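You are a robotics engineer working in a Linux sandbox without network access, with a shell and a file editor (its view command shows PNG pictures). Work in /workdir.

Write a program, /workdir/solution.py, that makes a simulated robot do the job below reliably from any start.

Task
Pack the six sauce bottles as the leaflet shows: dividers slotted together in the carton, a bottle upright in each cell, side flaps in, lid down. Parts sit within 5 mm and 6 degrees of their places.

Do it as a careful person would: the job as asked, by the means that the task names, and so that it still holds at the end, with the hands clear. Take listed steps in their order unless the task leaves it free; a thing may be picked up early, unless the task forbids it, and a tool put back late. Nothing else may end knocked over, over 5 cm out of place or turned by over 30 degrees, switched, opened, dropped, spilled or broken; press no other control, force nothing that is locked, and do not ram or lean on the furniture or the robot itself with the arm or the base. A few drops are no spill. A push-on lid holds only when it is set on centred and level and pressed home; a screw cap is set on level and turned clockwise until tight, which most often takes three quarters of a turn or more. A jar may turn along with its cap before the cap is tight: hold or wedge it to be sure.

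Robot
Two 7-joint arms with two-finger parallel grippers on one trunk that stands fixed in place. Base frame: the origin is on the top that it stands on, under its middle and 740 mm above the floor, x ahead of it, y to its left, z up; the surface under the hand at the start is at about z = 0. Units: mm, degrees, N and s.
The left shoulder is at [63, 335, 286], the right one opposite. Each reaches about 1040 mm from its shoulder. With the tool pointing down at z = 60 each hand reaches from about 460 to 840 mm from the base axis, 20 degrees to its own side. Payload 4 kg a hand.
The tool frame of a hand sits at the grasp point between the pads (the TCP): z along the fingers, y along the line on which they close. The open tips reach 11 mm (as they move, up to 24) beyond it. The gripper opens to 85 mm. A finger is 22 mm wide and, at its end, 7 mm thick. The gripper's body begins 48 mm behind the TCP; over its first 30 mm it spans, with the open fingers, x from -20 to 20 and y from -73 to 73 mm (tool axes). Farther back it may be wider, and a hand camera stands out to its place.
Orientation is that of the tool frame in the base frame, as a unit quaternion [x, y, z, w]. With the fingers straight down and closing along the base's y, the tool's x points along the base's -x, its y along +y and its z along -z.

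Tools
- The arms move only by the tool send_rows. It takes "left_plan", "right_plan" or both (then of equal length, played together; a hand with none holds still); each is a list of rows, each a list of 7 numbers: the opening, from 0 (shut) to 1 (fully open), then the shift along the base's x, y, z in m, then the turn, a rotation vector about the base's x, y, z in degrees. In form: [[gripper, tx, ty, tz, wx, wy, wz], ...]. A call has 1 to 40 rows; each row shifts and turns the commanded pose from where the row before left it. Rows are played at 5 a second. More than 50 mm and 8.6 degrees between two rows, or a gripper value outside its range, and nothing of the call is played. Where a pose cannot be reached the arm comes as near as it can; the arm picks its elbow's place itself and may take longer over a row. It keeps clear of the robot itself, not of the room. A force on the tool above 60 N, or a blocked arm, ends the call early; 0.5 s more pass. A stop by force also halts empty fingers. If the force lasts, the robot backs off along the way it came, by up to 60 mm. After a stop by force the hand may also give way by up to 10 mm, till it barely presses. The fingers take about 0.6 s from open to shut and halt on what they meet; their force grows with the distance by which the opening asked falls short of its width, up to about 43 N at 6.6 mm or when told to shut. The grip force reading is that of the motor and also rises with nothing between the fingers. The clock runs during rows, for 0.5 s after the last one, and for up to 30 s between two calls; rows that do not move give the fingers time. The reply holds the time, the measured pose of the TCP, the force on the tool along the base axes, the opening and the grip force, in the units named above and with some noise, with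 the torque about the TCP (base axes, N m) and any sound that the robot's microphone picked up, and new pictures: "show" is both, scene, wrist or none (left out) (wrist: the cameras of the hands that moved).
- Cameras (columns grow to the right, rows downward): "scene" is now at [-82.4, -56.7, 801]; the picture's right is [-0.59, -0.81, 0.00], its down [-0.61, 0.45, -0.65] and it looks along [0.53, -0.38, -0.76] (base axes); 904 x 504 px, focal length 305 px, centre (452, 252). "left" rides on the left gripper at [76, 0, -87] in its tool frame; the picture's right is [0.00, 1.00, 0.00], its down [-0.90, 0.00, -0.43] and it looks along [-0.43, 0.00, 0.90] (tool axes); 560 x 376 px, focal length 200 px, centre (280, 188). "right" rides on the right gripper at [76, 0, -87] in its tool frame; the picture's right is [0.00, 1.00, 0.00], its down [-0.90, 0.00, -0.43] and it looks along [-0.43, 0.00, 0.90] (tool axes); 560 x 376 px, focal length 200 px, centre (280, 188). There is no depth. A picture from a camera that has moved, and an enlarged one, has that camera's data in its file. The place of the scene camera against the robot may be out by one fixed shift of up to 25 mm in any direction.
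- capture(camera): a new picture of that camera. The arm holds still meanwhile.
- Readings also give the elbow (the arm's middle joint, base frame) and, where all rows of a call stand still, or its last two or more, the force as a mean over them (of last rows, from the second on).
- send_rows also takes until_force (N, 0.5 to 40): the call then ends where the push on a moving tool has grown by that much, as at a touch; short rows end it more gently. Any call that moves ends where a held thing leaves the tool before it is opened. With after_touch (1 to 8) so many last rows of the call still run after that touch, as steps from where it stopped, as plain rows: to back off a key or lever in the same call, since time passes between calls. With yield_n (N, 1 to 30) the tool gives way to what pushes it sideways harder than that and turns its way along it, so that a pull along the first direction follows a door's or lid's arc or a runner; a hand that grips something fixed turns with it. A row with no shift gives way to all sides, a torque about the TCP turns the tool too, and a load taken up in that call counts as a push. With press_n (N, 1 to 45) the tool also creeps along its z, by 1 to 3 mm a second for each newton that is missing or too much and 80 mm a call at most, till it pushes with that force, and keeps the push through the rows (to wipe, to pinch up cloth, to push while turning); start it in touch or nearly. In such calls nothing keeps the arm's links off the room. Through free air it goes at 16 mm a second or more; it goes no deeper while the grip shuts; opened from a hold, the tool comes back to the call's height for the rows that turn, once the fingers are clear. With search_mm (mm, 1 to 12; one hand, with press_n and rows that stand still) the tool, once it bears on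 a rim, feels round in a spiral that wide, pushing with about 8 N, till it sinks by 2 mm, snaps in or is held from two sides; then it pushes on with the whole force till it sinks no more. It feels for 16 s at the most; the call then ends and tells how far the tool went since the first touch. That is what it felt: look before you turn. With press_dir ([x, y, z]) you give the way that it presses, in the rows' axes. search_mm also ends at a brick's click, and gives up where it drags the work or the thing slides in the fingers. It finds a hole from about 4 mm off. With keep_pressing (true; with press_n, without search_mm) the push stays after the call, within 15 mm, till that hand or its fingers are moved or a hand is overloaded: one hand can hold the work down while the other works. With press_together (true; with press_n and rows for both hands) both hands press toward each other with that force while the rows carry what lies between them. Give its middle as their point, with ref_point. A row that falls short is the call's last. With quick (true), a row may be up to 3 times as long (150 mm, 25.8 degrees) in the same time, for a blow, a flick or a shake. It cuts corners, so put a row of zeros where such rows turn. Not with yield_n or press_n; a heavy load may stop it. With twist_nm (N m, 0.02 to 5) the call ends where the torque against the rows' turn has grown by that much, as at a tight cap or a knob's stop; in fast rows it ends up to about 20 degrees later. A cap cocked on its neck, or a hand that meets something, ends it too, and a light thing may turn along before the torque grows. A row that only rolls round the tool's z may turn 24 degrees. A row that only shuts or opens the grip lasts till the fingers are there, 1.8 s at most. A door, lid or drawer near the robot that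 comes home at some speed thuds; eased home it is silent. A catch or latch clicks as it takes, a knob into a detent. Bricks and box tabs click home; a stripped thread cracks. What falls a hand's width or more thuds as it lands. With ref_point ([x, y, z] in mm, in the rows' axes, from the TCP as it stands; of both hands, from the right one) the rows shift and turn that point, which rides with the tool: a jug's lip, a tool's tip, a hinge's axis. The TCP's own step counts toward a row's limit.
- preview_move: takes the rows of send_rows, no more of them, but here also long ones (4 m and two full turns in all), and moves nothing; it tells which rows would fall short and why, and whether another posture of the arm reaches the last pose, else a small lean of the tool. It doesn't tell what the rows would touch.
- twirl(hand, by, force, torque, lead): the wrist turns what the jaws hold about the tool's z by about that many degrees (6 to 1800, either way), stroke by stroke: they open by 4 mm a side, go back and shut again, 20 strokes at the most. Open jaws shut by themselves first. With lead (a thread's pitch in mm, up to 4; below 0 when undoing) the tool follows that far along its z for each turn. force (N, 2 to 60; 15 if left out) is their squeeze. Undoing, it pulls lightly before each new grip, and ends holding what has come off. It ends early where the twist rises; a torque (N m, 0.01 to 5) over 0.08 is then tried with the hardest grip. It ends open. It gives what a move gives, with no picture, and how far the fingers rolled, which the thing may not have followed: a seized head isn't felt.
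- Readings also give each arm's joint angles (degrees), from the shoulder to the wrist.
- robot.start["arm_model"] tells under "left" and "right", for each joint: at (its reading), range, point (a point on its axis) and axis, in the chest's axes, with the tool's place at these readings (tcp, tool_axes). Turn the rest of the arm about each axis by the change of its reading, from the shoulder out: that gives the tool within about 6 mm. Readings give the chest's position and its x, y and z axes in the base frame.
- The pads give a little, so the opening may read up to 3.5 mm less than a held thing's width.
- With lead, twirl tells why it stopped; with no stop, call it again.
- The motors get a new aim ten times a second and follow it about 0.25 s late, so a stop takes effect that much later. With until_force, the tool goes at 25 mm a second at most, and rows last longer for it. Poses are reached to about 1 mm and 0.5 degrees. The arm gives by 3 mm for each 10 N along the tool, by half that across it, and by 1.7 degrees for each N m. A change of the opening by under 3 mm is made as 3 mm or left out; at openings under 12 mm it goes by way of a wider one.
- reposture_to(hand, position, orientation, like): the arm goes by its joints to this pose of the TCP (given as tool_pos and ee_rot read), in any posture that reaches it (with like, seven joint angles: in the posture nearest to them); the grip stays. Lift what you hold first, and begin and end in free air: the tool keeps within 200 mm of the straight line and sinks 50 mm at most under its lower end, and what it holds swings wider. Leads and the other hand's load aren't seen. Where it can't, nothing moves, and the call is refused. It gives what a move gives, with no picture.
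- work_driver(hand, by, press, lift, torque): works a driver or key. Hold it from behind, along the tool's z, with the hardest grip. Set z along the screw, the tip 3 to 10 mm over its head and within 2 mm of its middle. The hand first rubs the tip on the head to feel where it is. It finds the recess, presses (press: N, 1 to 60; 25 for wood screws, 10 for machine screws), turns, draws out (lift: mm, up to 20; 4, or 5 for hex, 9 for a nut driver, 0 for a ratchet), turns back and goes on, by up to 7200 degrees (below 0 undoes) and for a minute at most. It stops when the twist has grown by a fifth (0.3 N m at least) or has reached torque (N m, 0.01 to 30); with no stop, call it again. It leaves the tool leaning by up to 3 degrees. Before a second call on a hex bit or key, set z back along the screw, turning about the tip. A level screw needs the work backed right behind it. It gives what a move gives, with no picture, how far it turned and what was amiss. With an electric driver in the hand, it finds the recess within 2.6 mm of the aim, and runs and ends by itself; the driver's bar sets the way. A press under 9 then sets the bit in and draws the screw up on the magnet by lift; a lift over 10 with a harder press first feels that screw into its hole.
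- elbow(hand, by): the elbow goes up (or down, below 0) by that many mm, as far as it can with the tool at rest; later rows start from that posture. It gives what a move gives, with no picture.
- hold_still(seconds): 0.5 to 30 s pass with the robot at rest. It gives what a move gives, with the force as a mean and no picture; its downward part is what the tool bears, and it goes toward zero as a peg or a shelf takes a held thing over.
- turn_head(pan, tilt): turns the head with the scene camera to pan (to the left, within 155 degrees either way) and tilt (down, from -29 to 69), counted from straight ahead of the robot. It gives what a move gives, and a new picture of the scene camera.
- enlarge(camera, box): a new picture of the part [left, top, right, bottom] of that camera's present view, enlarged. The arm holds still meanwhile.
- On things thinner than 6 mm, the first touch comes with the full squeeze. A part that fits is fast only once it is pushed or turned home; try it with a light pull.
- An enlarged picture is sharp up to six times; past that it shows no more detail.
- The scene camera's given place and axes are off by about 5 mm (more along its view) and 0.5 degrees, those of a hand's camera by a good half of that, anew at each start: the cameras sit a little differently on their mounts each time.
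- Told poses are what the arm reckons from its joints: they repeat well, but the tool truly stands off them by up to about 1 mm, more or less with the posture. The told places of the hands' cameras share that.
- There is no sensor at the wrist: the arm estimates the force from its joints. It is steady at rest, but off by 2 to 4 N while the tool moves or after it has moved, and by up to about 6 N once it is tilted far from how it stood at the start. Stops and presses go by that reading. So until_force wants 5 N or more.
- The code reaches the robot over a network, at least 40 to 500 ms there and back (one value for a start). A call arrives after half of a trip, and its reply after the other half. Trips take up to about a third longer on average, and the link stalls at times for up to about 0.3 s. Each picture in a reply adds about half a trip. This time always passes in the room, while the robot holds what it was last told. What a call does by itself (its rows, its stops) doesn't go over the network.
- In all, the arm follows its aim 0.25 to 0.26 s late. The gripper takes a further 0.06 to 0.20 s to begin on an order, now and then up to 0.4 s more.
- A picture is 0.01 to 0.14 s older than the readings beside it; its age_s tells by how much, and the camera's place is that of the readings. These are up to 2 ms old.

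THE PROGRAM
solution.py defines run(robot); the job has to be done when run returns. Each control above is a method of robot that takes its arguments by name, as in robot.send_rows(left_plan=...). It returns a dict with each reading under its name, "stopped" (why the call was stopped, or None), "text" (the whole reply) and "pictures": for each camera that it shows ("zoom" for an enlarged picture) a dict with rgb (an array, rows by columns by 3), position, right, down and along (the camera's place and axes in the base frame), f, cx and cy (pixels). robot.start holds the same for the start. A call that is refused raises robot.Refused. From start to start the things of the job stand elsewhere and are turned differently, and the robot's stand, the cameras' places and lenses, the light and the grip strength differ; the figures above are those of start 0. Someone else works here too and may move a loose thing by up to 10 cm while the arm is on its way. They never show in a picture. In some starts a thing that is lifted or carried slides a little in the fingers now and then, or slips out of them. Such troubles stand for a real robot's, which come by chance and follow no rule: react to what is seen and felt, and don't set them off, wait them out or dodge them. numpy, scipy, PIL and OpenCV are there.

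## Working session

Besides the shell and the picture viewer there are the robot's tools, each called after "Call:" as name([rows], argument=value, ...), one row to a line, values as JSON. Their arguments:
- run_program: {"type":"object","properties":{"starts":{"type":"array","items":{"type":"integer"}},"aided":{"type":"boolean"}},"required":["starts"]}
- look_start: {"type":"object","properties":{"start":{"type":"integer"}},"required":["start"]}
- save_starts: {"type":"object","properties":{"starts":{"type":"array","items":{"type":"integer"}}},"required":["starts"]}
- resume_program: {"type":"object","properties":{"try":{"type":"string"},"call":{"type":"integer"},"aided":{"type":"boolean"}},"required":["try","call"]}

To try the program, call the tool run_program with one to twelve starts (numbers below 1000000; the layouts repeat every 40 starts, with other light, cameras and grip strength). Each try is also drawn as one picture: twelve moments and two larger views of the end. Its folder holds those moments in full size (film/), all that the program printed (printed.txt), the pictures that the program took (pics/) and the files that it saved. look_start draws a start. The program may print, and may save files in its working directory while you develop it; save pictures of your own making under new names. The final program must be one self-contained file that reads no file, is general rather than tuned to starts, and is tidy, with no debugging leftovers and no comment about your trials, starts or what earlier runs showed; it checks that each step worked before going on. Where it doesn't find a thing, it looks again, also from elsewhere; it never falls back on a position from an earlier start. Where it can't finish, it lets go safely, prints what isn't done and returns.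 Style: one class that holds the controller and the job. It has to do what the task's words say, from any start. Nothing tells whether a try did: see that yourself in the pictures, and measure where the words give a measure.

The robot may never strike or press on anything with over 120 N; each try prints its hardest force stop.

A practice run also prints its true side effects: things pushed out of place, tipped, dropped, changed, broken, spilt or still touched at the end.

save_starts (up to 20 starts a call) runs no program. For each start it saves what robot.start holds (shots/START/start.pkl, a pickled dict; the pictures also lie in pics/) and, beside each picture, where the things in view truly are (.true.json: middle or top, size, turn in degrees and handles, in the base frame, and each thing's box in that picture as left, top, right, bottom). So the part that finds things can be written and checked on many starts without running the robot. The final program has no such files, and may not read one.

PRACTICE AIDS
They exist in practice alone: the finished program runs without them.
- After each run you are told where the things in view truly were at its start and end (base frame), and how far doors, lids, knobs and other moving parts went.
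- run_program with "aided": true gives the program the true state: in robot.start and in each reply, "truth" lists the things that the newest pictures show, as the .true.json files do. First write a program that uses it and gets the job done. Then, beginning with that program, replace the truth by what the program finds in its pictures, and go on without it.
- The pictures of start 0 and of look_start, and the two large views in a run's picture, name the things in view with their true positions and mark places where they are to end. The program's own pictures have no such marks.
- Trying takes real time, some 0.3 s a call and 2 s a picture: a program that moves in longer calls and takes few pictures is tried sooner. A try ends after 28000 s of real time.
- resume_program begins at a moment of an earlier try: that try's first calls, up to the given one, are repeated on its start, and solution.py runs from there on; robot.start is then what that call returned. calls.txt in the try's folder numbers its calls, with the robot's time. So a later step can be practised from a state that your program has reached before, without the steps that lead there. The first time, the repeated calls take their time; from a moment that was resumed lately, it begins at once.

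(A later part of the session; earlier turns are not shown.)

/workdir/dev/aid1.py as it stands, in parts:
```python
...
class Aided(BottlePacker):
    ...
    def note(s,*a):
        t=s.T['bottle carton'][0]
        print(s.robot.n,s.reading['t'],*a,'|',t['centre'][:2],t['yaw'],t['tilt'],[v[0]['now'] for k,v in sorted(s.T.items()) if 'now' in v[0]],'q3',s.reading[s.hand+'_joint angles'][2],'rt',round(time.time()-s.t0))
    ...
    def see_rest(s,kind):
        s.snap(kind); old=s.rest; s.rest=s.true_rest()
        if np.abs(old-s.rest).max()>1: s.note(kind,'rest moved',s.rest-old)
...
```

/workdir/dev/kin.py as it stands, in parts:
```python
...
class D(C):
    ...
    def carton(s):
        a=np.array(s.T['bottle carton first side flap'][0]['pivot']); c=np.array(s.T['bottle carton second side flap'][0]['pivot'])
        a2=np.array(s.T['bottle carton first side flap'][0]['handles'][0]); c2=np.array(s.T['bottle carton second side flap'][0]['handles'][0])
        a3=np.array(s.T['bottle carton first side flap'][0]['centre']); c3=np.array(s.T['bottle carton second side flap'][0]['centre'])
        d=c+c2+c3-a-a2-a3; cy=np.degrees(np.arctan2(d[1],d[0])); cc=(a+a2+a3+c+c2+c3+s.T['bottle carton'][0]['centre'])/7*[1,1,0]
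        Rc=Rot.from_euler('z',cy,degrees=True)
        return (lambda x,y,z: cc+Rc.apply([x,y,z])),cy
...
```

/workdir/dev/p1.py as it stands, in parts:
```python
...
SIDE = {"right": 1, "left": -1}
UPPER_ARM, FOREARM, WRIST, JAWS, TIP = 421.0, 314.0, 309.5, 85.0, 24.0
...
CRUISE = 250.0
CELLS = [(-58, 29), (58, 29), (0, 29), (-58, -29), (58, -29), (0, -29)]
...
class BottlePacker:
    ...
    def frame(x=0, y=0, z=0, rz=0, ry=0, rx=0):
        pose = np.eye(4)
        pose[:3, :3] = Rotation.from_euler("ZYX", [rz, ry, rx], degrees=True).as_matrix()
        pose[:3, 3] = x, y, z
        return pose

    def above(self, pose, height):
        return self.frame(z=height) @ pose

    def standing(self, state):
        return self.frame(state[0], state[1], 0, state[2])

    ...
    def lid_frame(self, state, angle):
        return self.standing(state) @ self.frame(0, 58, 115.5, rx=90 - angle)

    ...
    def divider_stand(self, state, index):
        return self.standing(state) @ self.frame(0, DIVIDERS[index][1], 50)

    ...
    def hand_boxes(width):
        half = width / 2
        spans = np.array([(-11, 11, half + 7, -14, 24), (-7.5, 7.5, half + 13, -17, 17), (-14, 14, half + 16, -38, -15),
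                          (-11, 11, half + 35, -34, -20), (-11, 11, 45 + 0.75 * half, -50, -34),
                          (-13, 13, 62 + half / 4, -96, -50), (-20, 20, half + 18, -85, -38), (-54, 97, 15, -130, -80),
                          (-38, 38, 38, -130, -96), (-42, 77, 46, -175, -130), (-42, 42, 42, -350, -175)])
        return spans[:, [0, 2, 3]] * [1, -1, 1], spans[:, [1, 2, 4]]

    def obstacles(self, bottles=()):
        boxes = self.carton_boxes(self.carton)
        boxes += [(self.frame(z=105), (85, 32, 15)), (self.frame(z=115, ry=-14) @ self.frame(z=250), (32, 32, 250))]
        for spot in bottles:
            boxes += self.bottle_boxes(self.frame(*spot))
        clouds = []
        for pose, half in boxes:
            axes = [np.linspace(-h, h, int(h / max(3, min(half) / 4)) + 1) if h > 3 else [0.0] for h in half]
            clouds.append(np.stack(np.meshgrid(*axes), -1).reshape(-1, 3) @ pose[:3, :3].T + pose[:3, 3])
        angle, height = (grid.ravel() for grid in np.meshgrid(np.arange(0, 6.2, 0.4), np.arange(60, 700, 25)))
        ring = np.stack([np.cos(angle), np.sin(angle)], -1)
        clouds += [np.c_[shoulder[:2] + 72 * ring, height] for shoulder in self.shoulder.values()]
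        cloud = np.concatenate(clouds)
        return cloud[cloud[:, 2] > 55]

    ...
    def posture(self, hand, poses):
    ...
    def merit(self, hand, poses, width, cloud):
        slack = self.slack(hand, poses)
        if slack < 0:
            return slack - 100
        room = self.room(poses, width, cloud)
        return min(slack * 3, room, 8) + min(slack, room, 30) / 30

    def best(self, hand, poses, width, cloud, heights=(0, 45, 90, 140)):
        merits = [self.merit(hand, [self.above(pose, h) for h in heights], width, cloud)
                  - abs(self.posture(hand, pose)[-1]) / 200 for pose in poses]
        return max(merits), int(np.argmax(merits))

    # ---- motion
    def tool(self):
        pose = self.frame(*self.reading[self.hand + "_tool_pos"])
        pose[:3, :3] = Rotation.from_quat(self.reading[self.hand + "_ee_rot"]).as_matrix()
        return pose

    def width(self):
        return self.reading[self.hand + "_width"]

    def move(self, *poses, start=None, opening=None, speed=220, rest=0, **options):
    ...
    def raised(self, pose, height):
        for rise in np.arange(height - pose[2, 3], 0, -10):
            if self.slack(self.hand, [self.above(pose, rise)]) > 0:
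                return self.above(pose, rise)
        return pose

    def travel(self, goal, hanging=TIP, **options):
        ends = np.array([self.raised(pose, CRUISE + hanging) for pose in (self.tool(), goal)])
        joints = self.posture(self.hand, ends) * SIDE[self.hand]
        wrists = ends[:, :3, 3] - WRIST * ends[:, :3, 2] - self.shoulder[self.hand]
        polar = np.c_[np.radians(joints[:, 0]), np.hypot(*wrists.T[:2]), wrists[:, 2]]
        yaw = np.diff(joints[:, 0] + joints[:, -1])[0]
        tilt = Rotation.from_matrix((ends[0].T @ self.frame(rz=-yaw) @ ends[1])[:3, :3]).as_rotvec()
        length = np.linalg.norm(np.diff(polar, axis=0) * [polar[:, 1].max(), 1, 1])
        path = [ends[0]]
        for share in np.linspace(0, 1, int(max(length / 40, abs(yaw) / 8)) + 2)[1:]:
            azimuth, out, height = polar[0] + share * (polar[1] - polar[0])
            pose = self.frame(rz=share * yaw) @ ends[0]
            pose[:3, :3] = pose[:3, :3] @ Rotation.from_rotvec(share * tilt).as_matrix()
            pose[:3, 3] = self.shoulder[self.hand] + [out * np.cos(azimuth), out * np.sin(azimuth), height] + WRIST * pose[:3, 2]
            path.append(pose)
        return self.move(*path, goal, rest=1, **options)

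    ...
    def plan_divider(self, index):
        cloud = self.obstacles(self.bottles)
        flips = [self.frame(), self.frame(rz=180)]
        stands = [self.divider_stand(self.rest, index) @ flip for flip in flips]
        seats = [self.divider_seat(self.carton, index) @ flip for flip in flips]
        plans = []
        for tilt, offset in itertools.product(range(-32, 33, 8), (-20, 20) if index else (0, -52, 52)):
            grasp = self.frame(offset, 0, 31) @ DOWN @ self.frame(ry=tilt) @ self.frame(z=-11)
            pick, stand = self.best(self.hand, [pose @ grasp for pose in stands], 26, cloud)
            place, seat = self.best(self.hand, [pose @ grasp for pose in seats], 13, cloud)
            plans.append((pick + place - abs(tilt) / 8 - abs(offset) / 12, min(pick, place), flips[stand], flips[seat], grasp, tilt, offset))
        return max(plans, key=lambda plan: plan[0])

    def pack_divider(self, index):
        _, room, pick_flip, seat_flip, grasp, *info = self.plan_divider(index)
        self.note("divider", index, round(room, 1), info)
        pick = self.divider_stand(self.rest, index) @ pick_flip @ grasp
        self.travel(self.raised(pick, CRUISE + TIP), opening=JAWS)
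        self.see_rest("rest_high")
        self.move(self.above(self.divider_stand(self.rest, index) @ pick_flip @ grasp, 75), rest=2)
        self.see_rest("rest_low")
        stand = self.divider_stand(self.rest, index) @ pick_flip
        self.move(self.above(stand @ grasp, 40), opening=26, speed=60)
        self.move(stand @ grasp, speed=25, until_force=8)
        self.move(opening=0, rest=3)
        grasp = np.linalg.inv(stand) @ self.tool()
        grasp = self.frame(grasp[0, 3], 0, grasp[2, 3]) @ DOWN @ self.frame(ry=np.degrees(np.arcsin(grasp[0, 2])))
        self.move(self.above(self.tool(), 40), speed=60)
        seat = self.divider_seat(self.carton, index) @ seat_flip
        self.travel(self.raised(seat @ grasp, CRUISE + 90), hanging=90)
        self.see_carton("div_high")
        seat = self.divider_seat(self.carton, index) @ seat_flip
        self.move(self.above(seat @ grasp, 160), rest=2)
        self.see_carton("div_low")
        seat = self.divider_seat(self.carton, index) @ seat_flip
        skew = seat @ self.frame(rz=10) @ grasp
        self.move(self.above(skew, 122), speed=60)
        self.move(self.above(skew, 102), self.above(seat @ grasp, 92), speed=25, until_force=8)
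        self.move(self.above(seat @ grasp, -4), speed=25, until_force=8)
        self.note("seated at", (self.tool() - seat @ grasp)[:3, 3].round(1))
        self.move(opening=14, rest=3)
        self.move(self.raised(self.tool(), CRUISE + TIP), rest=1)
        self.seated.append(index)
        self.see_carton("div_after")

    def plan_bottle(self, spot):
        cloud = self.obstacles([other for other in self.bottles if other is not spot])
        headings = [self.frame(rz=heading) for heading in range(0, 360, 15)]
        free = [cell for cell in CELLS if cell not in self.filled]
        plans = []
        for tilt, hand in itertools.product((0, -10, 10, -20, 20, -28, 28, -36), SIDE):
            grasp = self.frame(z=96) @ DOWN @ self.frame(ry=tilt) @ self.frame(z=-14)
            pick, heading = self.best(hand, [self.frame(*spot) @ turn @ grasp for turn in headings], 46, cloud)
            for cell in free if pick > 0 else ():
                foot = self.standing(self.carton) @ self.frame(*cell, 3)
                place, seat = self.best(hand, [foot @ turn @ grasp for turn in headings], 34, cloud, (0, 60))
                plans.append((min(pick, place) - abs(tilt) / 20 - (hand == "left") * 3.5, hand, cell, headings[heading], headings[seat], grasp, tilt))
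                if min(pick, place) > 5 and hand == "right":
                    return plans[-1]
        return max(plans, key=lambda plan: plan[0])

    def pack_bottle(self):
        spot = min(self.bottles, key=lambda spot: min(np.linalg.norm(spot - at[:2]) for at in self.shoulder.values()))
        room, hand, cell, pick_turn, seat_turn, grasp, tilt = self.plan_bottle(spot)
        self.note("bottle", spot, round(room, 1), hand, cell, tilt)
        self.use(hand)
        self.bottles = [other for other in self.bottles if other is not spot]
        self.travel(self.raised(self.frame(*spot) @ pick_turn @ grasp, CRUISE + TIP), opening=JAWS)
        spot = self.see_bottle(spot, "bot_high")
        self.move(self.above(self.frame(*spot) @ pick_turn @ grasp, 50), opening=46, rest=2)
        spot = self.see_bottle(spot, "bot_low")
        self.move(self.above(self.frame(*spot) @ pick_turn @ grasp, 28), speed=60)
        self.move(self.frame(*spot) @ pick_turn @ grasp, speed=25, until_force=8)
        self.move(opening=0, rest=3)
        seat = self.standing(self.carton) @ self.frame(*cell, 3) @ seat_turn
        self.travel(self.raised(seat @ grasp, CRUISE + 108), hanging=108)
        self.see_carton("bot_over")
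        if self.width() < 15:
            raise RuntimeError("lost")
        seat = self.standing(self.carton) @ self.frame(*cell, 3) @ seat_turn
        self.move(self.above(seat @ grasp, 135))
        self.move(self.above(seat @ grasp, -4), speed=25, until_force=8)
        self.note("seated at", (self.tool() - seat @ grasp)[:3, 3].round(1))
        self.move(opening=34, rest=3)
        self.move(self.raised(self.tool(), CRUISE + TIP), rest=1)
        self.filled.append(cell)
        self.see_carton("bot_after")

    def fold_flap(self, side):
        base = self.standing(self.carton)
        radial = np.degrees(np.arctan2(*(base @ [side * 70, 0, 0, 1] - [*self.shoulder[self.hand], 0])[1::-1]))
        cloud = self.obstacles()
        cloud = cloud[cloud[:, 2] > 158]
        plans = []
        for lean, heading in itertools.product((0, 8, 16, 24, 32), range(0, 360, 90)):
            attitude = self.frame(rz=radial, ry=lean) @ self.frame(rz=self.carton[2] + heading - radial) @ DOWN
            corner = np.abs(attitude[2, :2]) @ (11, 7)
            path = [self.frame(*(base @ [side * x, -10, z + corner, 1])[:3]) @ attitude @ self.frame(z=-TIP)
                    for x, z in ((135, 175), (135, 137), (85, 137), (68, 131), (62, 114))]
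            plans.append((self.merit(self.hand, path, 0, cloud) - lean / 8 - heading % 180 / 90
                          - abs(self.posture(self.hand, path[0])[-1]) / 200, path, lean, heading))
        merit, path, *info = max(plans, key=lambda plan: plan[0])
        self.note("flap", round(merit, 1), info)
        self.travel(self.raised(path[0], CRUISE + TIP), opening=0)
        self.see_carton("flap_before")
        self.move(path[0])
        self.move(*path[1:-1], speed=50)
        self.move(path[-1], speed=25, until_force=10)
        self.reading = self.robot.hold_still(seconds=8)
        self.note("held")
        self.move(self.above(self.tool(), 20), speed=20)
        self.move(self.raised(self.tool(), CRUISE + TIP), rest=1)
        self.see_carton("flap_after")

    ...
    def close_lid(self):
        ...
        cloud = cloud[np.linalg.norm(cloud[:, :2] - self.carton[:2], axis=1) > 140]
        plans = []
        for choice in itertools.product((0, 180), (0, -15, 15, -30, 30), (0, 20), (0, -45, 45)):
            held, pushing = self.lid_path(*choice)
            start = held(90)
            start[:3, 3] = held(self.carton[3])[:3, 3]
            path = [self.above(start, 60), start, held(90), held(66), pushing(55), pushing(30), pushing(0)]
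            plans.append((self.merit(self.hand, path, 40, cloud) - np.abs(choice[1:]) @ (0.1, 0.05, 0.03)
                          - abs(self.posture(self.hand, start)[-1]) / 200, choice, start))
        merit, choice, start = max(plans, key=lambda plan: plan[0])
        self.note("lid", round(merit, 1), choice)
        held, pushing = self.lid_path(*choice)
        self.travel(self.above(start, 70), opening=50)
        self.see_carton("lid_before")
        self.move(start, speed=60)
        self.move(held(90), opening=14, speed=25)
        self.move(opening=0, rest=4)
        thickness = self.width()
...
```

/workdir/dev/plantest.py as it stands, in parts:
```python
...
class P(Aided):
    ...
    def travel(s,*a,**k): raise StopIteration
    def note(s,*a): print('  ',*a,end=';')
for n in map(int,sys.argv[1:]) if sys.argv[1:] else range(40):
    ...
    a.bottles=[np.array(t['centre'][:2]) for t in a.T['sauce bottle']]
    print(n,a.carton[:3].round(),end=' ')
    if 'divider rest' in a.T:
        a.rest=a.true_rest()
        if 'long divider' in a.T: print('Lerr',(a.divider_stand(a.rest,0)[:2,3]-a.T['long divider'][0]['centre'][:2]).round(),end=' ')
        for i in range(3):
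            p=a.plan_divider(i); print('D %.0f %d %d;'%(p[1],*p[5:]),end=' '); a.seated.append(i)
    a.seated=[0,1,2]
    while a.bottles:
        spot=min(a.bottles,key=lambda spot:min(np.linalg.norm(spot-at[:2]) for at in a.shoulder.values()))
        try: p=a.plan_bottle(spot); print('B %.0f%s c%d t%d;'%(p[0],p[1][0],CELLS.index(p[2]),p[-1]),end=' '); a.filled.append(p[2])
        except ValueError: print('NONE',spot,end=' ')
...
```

View /workdir/dev/o.png

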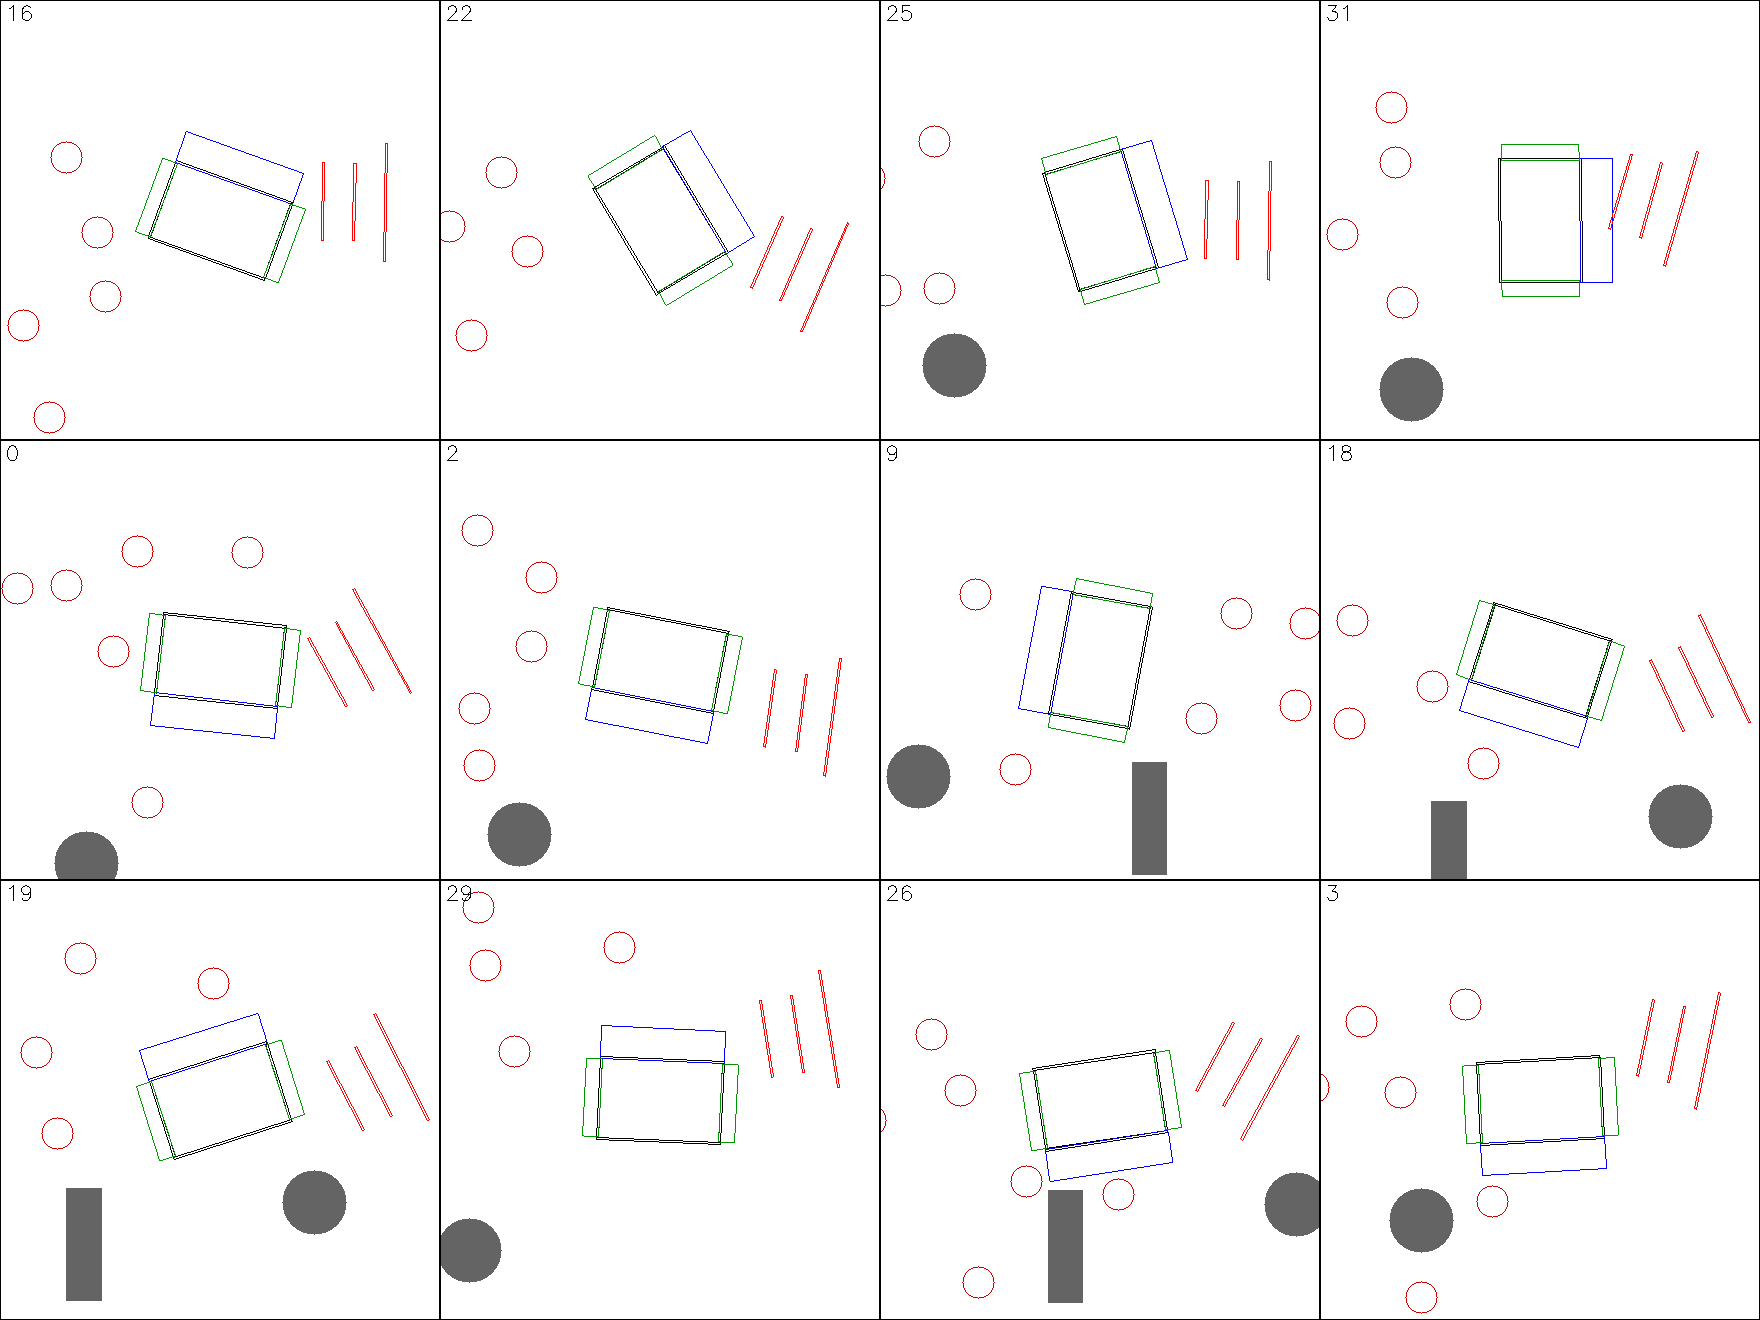

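```bash
cd /workdir; python3 - <<'E'
import re
s=open('dev/p1.py').read()
a=s.index("        spans = np.array([(-11, 11, half + 7"); b=s.index("    def obstacles")
s=s[:a]+'''        spans = [(-11, 11, half + 7, -14, 24), (-7.5, 7.5, half + 13, -17, 17), (-14, 14, half + 16, -38, -15),
                 (-20, 20, half + 18, -85, -38), (-54, 97, 15, -130, -80), (-38, 38, 38, -130, -88),
                 (-42, 77, 46, -175, -130), (-42, 42, 42, -350, -175)]
        elbow = 62 + half / 4
        spans += [(-12, 12, np.interp(z, (-92, -76, -62, -22), (42, elbow, elbow, half + 31)), z - 4, z + 4)
                  for z in range(-88, -23, 8)]
        spans = np.array(spans)
        return spans[:, [0, 2, 3]] * [1, -1, 1], spans[:, [1, 2, 4]]

'''+s[b:]
a=s.index("    def best(self"); b=s.index("    # ---- motion")
s=s[:a]+'''    def best(self, hand, poses, width, cloud, aside=(0, 0), heights=(35, 60, 85, 110, 140)):
        steps = [self.frame(), self.frame(z=28)] + [self.frame(*aside, height) for height in heights]
        merits = [self.merit(hand, [step @ pose for step in steps], width, cloud) for pose in poses]
        return max(merits), int(np.argmax(merits))

    def aside(self, spot):
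        edge = self.lid_frame(self.carton, self.carton[3]) @ self.frame(z=116)
        along = np.clip((spot - edge[:2, 3]) @ edge[:2, 0], -88, 88)
        away = spot - (edge @ [along, 0, 0, 1])[:2]
        gaps = [np.linalg.norm(spot - other) - 54 for other in self.bottles if other is not spot]
        return away / np.linalg.norm(away) * np.clip(min([95 - np.linalg.norm(away), *gaps]), 0, 50)

'''+s[b:]
s=s.replace('''        return min(slack * 3, room, 8) + min(slack, room, 30) / 30
''','''        spin = abs(self.posture(hand, poses[0])[-1])
        return min(slack * 3, room, 8) + min(slack, room, 30) / 30 - spin / 200 - max(spin - 165, 0) / 10
''')
s=s.replace('''        wrists = ends[:, :3, 3]''','''        spin = self.reading[self.hand + "_joint angles"][-1] * SIDE[self.hand]
        joints[0, -1] += 360 * round((spin - joints[0, -1]) / 360)
        wrists = ends[:, :3, 3]''')
s=s.replace('''
                          - abs(self.posture(self.hand, path[0])[-1]) / 200, path''',''', path''')
s=s.replace('''
                          - abs(self.posture(self.hand, start)[-1]) / 200, choice''',''', choice''')
s=s.replace("(-20, 20) if index else","(-20, 20, -30, 30, -39, 39) if index else")
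s=s.replace("[pose @ grasp for pose in stands], 26, cloud)","[pose @ grasp for pose in stands], 20, cloud, self.aside(stands[0][:2, 3]))")
s=s.replace("for turn in headings], 46, cloud)","for turn in headings], 46, cloud, self.aside(spot))")
s=s.replace("34, cloud, (0, 60))","34, cloud, heights=(60, 90))")
s=s.replace('''        self.travel(self.raised(pick, CRUISE + TIP), opening=JAWS)
        self.see_rest("rest_high")
        self.move(self.above(self.divider_stand(self.rest, index) @ pick_flip @ grasp, 75), rest=2)
''','''        aside = self.aside(pick[:2, 3])
        self.travel(self.raised(self.frame(*aside) @ pick, CRUISE + TIP), opening=JAWS)
        self.see_rest("rest_high")
        self.move(self.frame(*aside, 75) @ self.divider_stand(self.rest, index) @ pick_flip @ grasp, opening=20, rest=2)
''')
s=s.replace("self.move(self.above(stand @ grasp, 40), opening=26, speed=60)","self.move(self.frame(*aside, 35) @ stand @ grasp, self.above(stand @ grasp, 30), speed=60)")
s=s.replace("self.move(self.above(self.tool(), 40), speed=60)","self.move(self.above(self.tool(), 28), self.frame(*aside, 35) @ self.tool(), speed=60)")
s=s.replace('''        self.travel(self.raised(self.frame(*spot) @ pick_turn @ grasp, CRUISE + TIP), opening=JAWS)
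''','''        aside = self.aside(spot)
        self.travel(self.raised(self.frame(*spot + aside) @ pick_turn @ grasp, CRUISE + TIP), opening=JAWS)
''')
s=s.replace("self.move(self.above(self.frame(*spot) @ pick_turn @ grasp, 50), opening=46, rest=2)","self.move(self.frame(*spot + aside, 50) @ pick_turn @ grasp, opening=46, rest=2)")
s=s.replace("self.move(self.above(self.frame(*spot) @ pick_turn @ grasp, 28), speed=60)","self.move(self.frame(*spot + aside, 35) @ pick_turn @ grasp, self.frame(*spot, 28) @ pick_turn @ grasp, speed=60)")
s=s.replace('''        self.move(opening=0, rest=3)
        seat = self.standing''','''        self.move(opening=0, rest=3)
        self.move(self.above(self.tool(), 28), self.frame(*aside, 35) @ self.tool(), speed=60)
        seat = self.standing''')
open('dev/p1.py','w').write(s)
E
cat dev/p1.py dev/aid1.py > solution.py; python3 dev/plantest.py 16 22 25 31 0 2 9 18 19 29 26 3 10 17 20 38 | sed 's/Lerr \[[^]]*\]//'
```

```text
16 [ 447. -572. -110.]  D 6 0 0; D 8 0 -30; D -4 0 -30; B 7r c2 t-28; B 6r c3 t0; B 6r c4 t0; B 8r c5 t0; B 3r c0 t-28; B 3r c1 t-28;    flap 8.5 [0, 180];   flap 8.7 [0, 0];   lid 8.2 (0, 0, 0, 0); 8s
22 [ 424. -504. -149.]  D 6 0 0; D 8 0 20; D -4 8 -20; B 6r c3 t0; B 6r c4 t0; B 8r c5 t0; B 7r c2 t-10; B 3r c1 t-28; B 1r c0 t20;    flap 8.8 [0, 180];   flap 8.5 [0, 180];   lid 8.5 (180, 0, 0, 0); 8s
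25 [ 267. -539. -163.]  D 6 0 0; D 8 0 20; D -2 0 20; B 7r c2 t-28; B 5r c3 t-20; B 6r c4 t0; B 8r c5 t0; B 3r c1 t-28; B -0r c0 t10;    flap 8.5 [0, 180];   flap 7.9 [0, 180];   lid 7.9 (180, 0, 0, 0); 8s
31 [ 301. -514. -180.]  D 6 0 0; D 8 0 30; D -16 0 30; B 6r c2 t-20; B 6r c3 t0; B 6r c4 t0; B 8r c5 t0; B 3r c1 t-28; B -0r c0 t10;    flap 8.7 [0, 180];   flap 7.9 [0, 180];   lid 8.2 (180, 0, 0, 0); 6s
0 [ 350. -521.   84.]  D 6 0 0; D 8 0 20; D 7 -8 30; B 7r c2 t-28; B 6r c3 t0; B 6r c4 t0; B 8r c5 t0; B 3r c1 t-28; B 3r c0 t-28;    flap 8.7 [0, 180];   flap 8.3 [0, 180];   lid 8.4 (180, 0, 0, 0); 9s
2 [ 309. -532.   79.]  D 6 0 0; D 8 0 20; D 7 -8 30; B 7r c2 t-28; B 5r c3 t-10; B 6r c4 t0; B 8r c5 t0; B 3r c1 t-28; B 3r c0 t-28;    flap 8.7 [0, 180];   flap 8.2 [0, 180];   lid 8.3 (180, 0, 0, 0); 7s
9 [225.  70. -11.]  D 6 0 0; D 7 8 -20; D 7 8 -30; B 6r c3 t0; B 7r c2 t-20; B 6r c4 t0; B 8r c5 t0; B 3r c0 t-28; B 3r c1 t-28;    flap 7.9 [0, 180];   flap 8.7 [0, 0];   lid 8.2 (0, 0, 0, 0); 12s
18 [ 282. -130.   73.]  D 5 8 0; D 8 -8 20; D 6 -16 -20; B 7r c2 t-10; B 6r c3 t0; B 6r c4 t0; B 8r c5 t0; B 3r c0 t-28; B 3r c1 t-28;    flap 7.9 [0, 0];   flap 8.8 [0, 0];   lid 8.6 (0, 0, 0, 0); 10s
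19 [ 205. -195.  -72.]  D 3 16 0; D 6 16 20; D -1 24 30; B 6r c5 t-10; B 5r c4 t-20; B 5r c3 t28; B 4r c2 t0; B -1l c1 t28; B -2l c0 t-20;    flap 8.0 [0, 180];   flap 6.7 [8, 0];   lid 5.3 (180, -15, 20, 0); 21s
29 [ 275. -603.  -93.]  D 6 0 0; D 8 0 20; D 7 -8 20; B 6r c3 t0; B 6r c4 t0; B 8r c5 t0; B 7r c2 t-10; B 3r c0 t-28; B 1r c1 t-36;    flap 8.1 [0, 0];   flap 8.8 [0, 0];   lid 8.4 (0, 0, 0, 0); 6s
26 [209. -50.  99.]  D 3 16 0; D 8 -8 20; D 8 0 20; B 6r c3 t0; B 7r c2 t-20; B 6r c4 t0; NONE [ 75. -75.] NONE [93. 55.] B 8r c5 t0;    flap 8.0 [0, 0];   flap 8.6 [0, 0];   lid 8.4 (0, 0, 0, 0); 5s
3 [ 232. -500.   93.]  D 6 0 0; D 8 0 20; D 8 0 30; B 6r c2 t-36; B 5r c4 t-28; B 5r c3 t-10; B 8r c5 t0; B 3r c1 t-28; B 3r c0 t-28;    flap 8.4 [0, 180];   flap 6.9 [8, 180];   lid 8.2 (180, 0, 0, 0); 5s
10 [ 258. -418.  -99.]  D 3 8 0; D 3 8 20; D -0 16 20; B 5r c3 t-20; B 6r c5 t-10; B 5r c4 t-20; B 4r c2 t0; B -1r c1 t10; B -3r c0 t0;    flap 6.9 [8, 180];   flap 8.0 [0, 0];   lid 5.0 (0, 15, 0, 45); 9s
17 [ 246. -376.  -85.]  D 3 16 0; D 4 16 20; D 5 16 20; B 6r c5 t20; B 5r c3 t-28; B 5r c4 t28; B 4r c2 t0; B -3r c1 t0; B -3r c0 t0;    flap 6.8 [8, 180];   flap 7.9 [0, 0];   lid 5.0 (0, 15, 0, 45); 15s
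20 [ 243. -345.  -88.]  D 3 -16 52; D 4 16 20; D 5 16 20; B 6r c5 t20; B 5r c3 t-28; B 5r c4 t28; B 4l c2 t-10; B -2l c1 t20; B -3r c0 t0;    flap 6.9 [8, 180];   flap 7.0 [8, 0];   lid 3.6 (0, 30, 0, 45); 16s
38 [ 277. -315.  -94.]  D 2 -8 0; D 6 8 20; D -0 8 20; B 5r c3 t-28; B 6r c5 t-10; B 5r c4 t-20; B 3r c2 t0; B -1l c1 t28; B -2l c0 t-20;    flap 7.9 [0, 180];   flap 7.7 [0, 0];   lid 4.9 (180, -15, 0, -45); 14s
```

```bash
cd /workdir; python3 - <<'E'
s=open('dev/p1.py').read()
a=s.index("    def aside(self"); b=s.index("    # ---- motion")
s=s[:a]+'''    def from_lid(self, spot):
        edge = self.lid_frame(self.carton, self.carton[3]) @ self.frame(z=116)
        along = np.clip((spot - edge[:2, 3]) @ edge[:2, 0], -88, 88)
        return spot - (edge @ [along, 0, 0, 1])[:2]

    def aside(self, spot):
        away = self.from_lid(spot)
        gaps = [np.linalg.norm(spot - other) - 54 for other in self.bottles if other is not spot]
        return away / np.linalg.norm(away) * np.clip(min([95 - np.linalg.norm(away), *gaps]), 0, 50)

    def roomier_shift(self):
        base = self.standing(self.carton)
        spots = [*self.bottles, self.divider_stand(self.rest, 2)[:2, 3]]

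        def crowding(shift):
            short = [240 - np.linalg.norm(self.carton[:2] + shift - self.shoulder["right"][:2])]
            for spot in spots:
                outside = np.abs((spot - shift - self.carton[:2]) @ base[:2, :2]) - (100, 60)
                short += [80 - np.linalg.norm(self.from_lid(spot - shift)), 2 * (55 - np.linalg.norm(outside.clip(0)))]
            return (np.clip(short, 0, None) ** 2).sum() + 10 * np.linalg.norm(shift)

        shifts = [np.array(shift) for shift in itertools.product(range(-36, 37, 6), repeat=2) if not 0 < np.hypot(*shift) < 12]
        return min((shift for shift in shifts if np.linalg.norm(shift) <= 38), key=crowding)

'''+s[b:]
s=s.replace('''        self.move(opening=14, rest=3)
        self.move(self.raised''','''        if index == 0 and self.roomier_shift().any():
            self.note("shift", self.roomier_shift())
            self.move(self.above(self.tool(), 2), self.frame(*self.roomier_shift(), 2) @ self.tool(), speed=30)
        self.move(opening=14, rest=3)
        self.move(self.raised''')
open('dev/p1.py','w').write(s)
t=open('dev/plantest.py').read()
t=t.replace("a.seated.append(i)\n","a.seated.append(i)\n            if i==0: d=a.roomier_shift(); a.carton=a.carton.astype(float); a.carton[:2]+=d; print(d,end='')\n")
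t=t.replace("        if 'long divider' in a.T: print('Lerr',(a.divider_stand(a.rest,0)[:2,3]-a.T['long divider'][0]['centre'][:2]).round(),end=' ')\n","")
t=t.replace("print(n,a.carton[:3].round(),end=' ')","print(n,end=' ')").replace("def note(s,*a): print('  ',*a,end=';')","def note(s,*a): print(a[0][0],round(a[1]),end=';')")
t=t.replace("'D %.0f %d %d;'%(p[1],*p[5:])","'D%.0f'%p[1]").replace("'B %.0f%s c%d t%d;'%(p[0],p[1][0],CELLS.index(p[2]),p[-1])","'B%.0f%s'%(p[0],p[1][0])")
open('dev/plantest.py','w').write(t)
E
cat dev/p1.py dev/aid1.py > solution.py; (python3 dev/plantest.py $(seq 0 19) > /tmp/a.txt &  python3 dev/plantest.py $(seq 20 39) > /tmp/b.txt; wait); cat /tmp/a.txt /tmp/b.txt
```

```text
0 D6 [0 0]D8 D7 B7r B6r B6r B8r B3r B3r f 9;f 8;l 8; 9s
1 B6r B6r B8r B8r B3r f 9;f 8;l 8; 4s
2 D6 [0 0]D8 D7 B7r B5r B6r B8r B3r B3r f 9;f 8;l 8; 7s
3 D6 [30  6]D8 D8 B7r B5r B5r B8r B3r B3r f 8;f 8;l 8; 7s
4 D6 [0 0]D8 D8 B7r B6r B6r B8r B3r B3r f 8;f 8;l 8; 8s
5 D6 [0 0]D8 D8 B6r B6r B8r B7r B3r B3r f 9;f 8;l 9; 9s
6 D6 [-36 -12]D8 D7 B7r B6r B6r B8r B1r B1r f 8;f 8;l 8; 8s
7 D6 [0 0]D8 D8 B8r B6r B6r B8r B3r B3r f 9;f 9;l 9; 8s
8 D6 [ -6 -12]D8 D8 B7r B6r B6r B8r B3r B3r f 8;f 9;l 8; 6s
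9 D6 [0 0]D7 D7 B6r B7r B6r B8r B3r B3r f 8;f 9;l 8; 9s
10 D3 [24 24]D5 D5 B5r B6r B6r B3r B-1r B-1r f 8;f 8;l 5; 8s
11 D6 [0 0]D8 D8 B7r B6r B6r B8r B3r B3r f 8;f 8;l 8; 8s
12 D6 [0 0]D8 D8 B7r B5r B6r B8r B3r B3r f 9;f 8;l 8; 6s
13 D6 [0 0]D8 D8 B7r B6r B6r B8r B3r B3r f 9;f 8;l 8; 8s
14 D6 [-30  12]D8 D8 B7r B6r B6r B8r B3r B3r f 9;f 8;l 9; 7s
15 D6 [0 0]D8 D8 B7r B6r B6r B8r B3r B3r f 8;f 9;l 9; 9s
16 D6 [36 12]D8 D-2 B6r B6r B6r B8r B3r B2r f 9;f 9;l 8; 7s
17 D3 [  0 -36]D5 D-2 B6r B5r B5r B4r B-2r B-3r f 7;f 8;l 5; 10s
18 D5 [  6 -30]D8 D-0 B7r B6r B6r B8r B3r B3r f 8;f 9;l 8; 6s
19 D3 [-12  36]D6 D4 B6r B6r B5r B4r B-0r B-1l f 8;f 7;l 6; 14s
20 D3 [30 12]D5 D6 B6r B5r B5r B4l B-1l B-3r f 8;f 8;l 4; 17s
21 B7r B5r B6r B8r B3r B3r f 8;f 9;l 9; 6s
22 D6 [36 12]D8 D7 B6r B6r B8r B7r B3r B1r f 9;f 9;l 9; 8s
23 D6 [0 0]D7 D8 B7r B6r B6r B8r B3r B3r f 8;f 9;l 8; 7s
24 D6 [0 0]D8 D8 B7r B6r B6r B8r B3r B3r f 8;f 9;l 8; 7s
25 D6 [-6 30]D8 D6 B7r B5r B8r B6r B3r B-0r f 8;f 8;l 8; 8s
26 D3 [ 36 -12]D8 D7 B6r B7r B6r B4r B3r B3r f 8;f 9;l 8; 12s
27 D6 [0 0]D8 D8 B7r B6r B6r B8r B3r B3r f 9;f 8;l 8; 6s
28 D6 [0 0]D8 D8 B7r B6r B6r B8r B3r B3r f 9;f 9;l 9; 7s
29 D6 [ 0 18]D8 D8 B6r B6r B8r B7r B3r B-0r f 8;f 9;l 8; 6s
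30 D6 [-36 -12]D8 D8 B7r B6r B6r B8r B3r B-0r f 8;f 9;l 8; 5s
31 D6 [ 0 36]D8 D2 B6r B6r B8r B6r B3r B-1r f 9;f 7;l 8; 6s
32 D6 [0 0]D8 D8 B7r B6r B6r B8r B3r B3r f 9;f 7;l 9; 5s
33 D6 [0 0]D8 D8 B6r B6r B8r B8r B3r B3r f 9;f 8;l 8; 7s
34 D6 [-24 -24]D8 D8 B6r B6r B8r B7r B3r B1r f 9;f 8;l 9; 8s
35 D6 [0 0]D7 D5 B7r B6r B6r B8r B-1r B-1l f 8;f 8;l 6; 6s
36 D6 [0 0]D8 D8 B7r B6r B6r B8r B3r B3r f 8;f 8;l 8; 5s
37 B7r B6r B6r B8r B3r B1r f 9;f 8;l 8; 5s
38 D2 [ 0 36]D6 D5 B5r B6r B5r B4r B-1r B-1l f 8;f 7;l 5; 11s
39 D6 [  0 -30]D8 D6 B7r B5r B6r B7r B3r B3r f 9;f 9;l 9; 7s
```

```bash
cd /workdir; python3 - <<'E'
s=open('dev/p1.py').read()
a=s.index("    def roomier_shift"); b=s.index("    # ---- motion")
s=s[:a]+'''    def roomier_shift(self):
        home = self.carton
        corners = [(self.standing(self.rest) @ [x, y, 0, 1])[:2] for x in (-30, 0, 30) for y in (-45, 45)]
        spots = np.array([*self.bottles, *corners])
        rated = []
        for shift in [np.zeros(2)] + [36 * self.frame(rz=heading)[:2, 0] for heading in range(0, 360, 30)]:
            self.carton = home + [*shift, 0, 0, 0, 0]
            outside = np.abs((spots - self.carton[:2]) @ self.standing(home)[:2, :2]) - (88.5, 59.5)
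            if not rated or np.linalg.norm(outside.clip(0), axis=1).min() > 40:
                rooms = [self.plan_divider(2)[1]] + [self.plan_bottle(spot)[0] for spot in self.bottles]
                rated.append((min(rooms), shift))
            if rated[0][0] > 2:
                break
        self.carton = home
        return max(rated, key=lambda item: item[0])[1]

'''+s[b:]
s=s.replace('''        if index == 0 and self.roomier_shift().any():
            self.note("shift", self.roomier_shift())
            self.move(self.above(self.tool(), 2), self.frame(*self.roomier_shift(), 2) @ self.tool(), speed=30)
''','''        if index == 0 and (shift := self.roomier_shift()).any():
            self.note("shift", shift)
            self.move(self.above(self.tool(), 2), self.frame(*shift, 2) @ self.tool(), speed=30)
''')
s=s.replace('''        plans = []
        for tilt, hand in''','''        plans = [(-100,)]
        for tilt, hand in''')
open('dev/p1.py','w').write(s)
t=open('dev/plantest.py').read()
t=t.replace("print(d,end='')","print(d.round(),end='')")
open('dev/plantest.py','w').write(t)
E
cat dev/p1.py dev/aid1.py > solution.py; export OMP_NUM_THREADS=1; (python3 dev/plantest.py 10 16 17 18 19 20 > /tmp/a.txt &  python3 dev/plantest.py 22 25 26 31 38 3 > /tmp/b.txt; wait); cat /tmp/a.txt /tmp/b.txt
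```

```text
10 D3 [-31. -18.]D5 D5 B5r B6r B5r B4r B-3r B-3r f 7;f 8;l 5; 73s
16 D6 [-18.  31.]D8 D7 B7r B6r B6r B8r B3r B3r f 9;f 9;l 8; 25s
17 D3 [0. 0.]D4 D5 B6r B5r B5r B4r B-3r B-3r f 7;f 8;l 5; 25s
18 D5 [0. 0.]D8 D6 B7r B6r B6r B8r B3r B3r f 8;f 9;l 9; 14s
19 D3 [18. 31.]D6 D4 B6r B6r B6r B4r B-1l B-1r f 8;f 7;l 6; 110s
20 D3 [0. 0.]D4 D5 B6r B5r B5r B4l B-2l B-3r f 7;f 7;l 4; 28s
22 D6 [31. 18.]D8 D7 B6r B6r B8r B7r B3r B1r f 9;f 9;l 9; 39s
25 D6 [18. 31.]D8 D7 B7r B5r B6r B8r B3r B-0r f 8;f 8;l 8; 42s
26 D3 [36.  0.]D8 D8 B6r B7r B6r B5r B3r B3r f 8;f 9;l 9; 43s
31 D6 [ 0. 36.]D8 D2 B6r B6r B8r B6r B3r B-1r f 9;f 7;l 8; 26s
38 D2 [18. 31.]D7 D5 B5r B6r B6r B4r B-1r B-1r f 8;f 8;l 6; 84s
3 D6 [0. 0.]D8 D8 B6r B5r B5r B8r B3r B3r f 8;f 7;l 8; 8s
```

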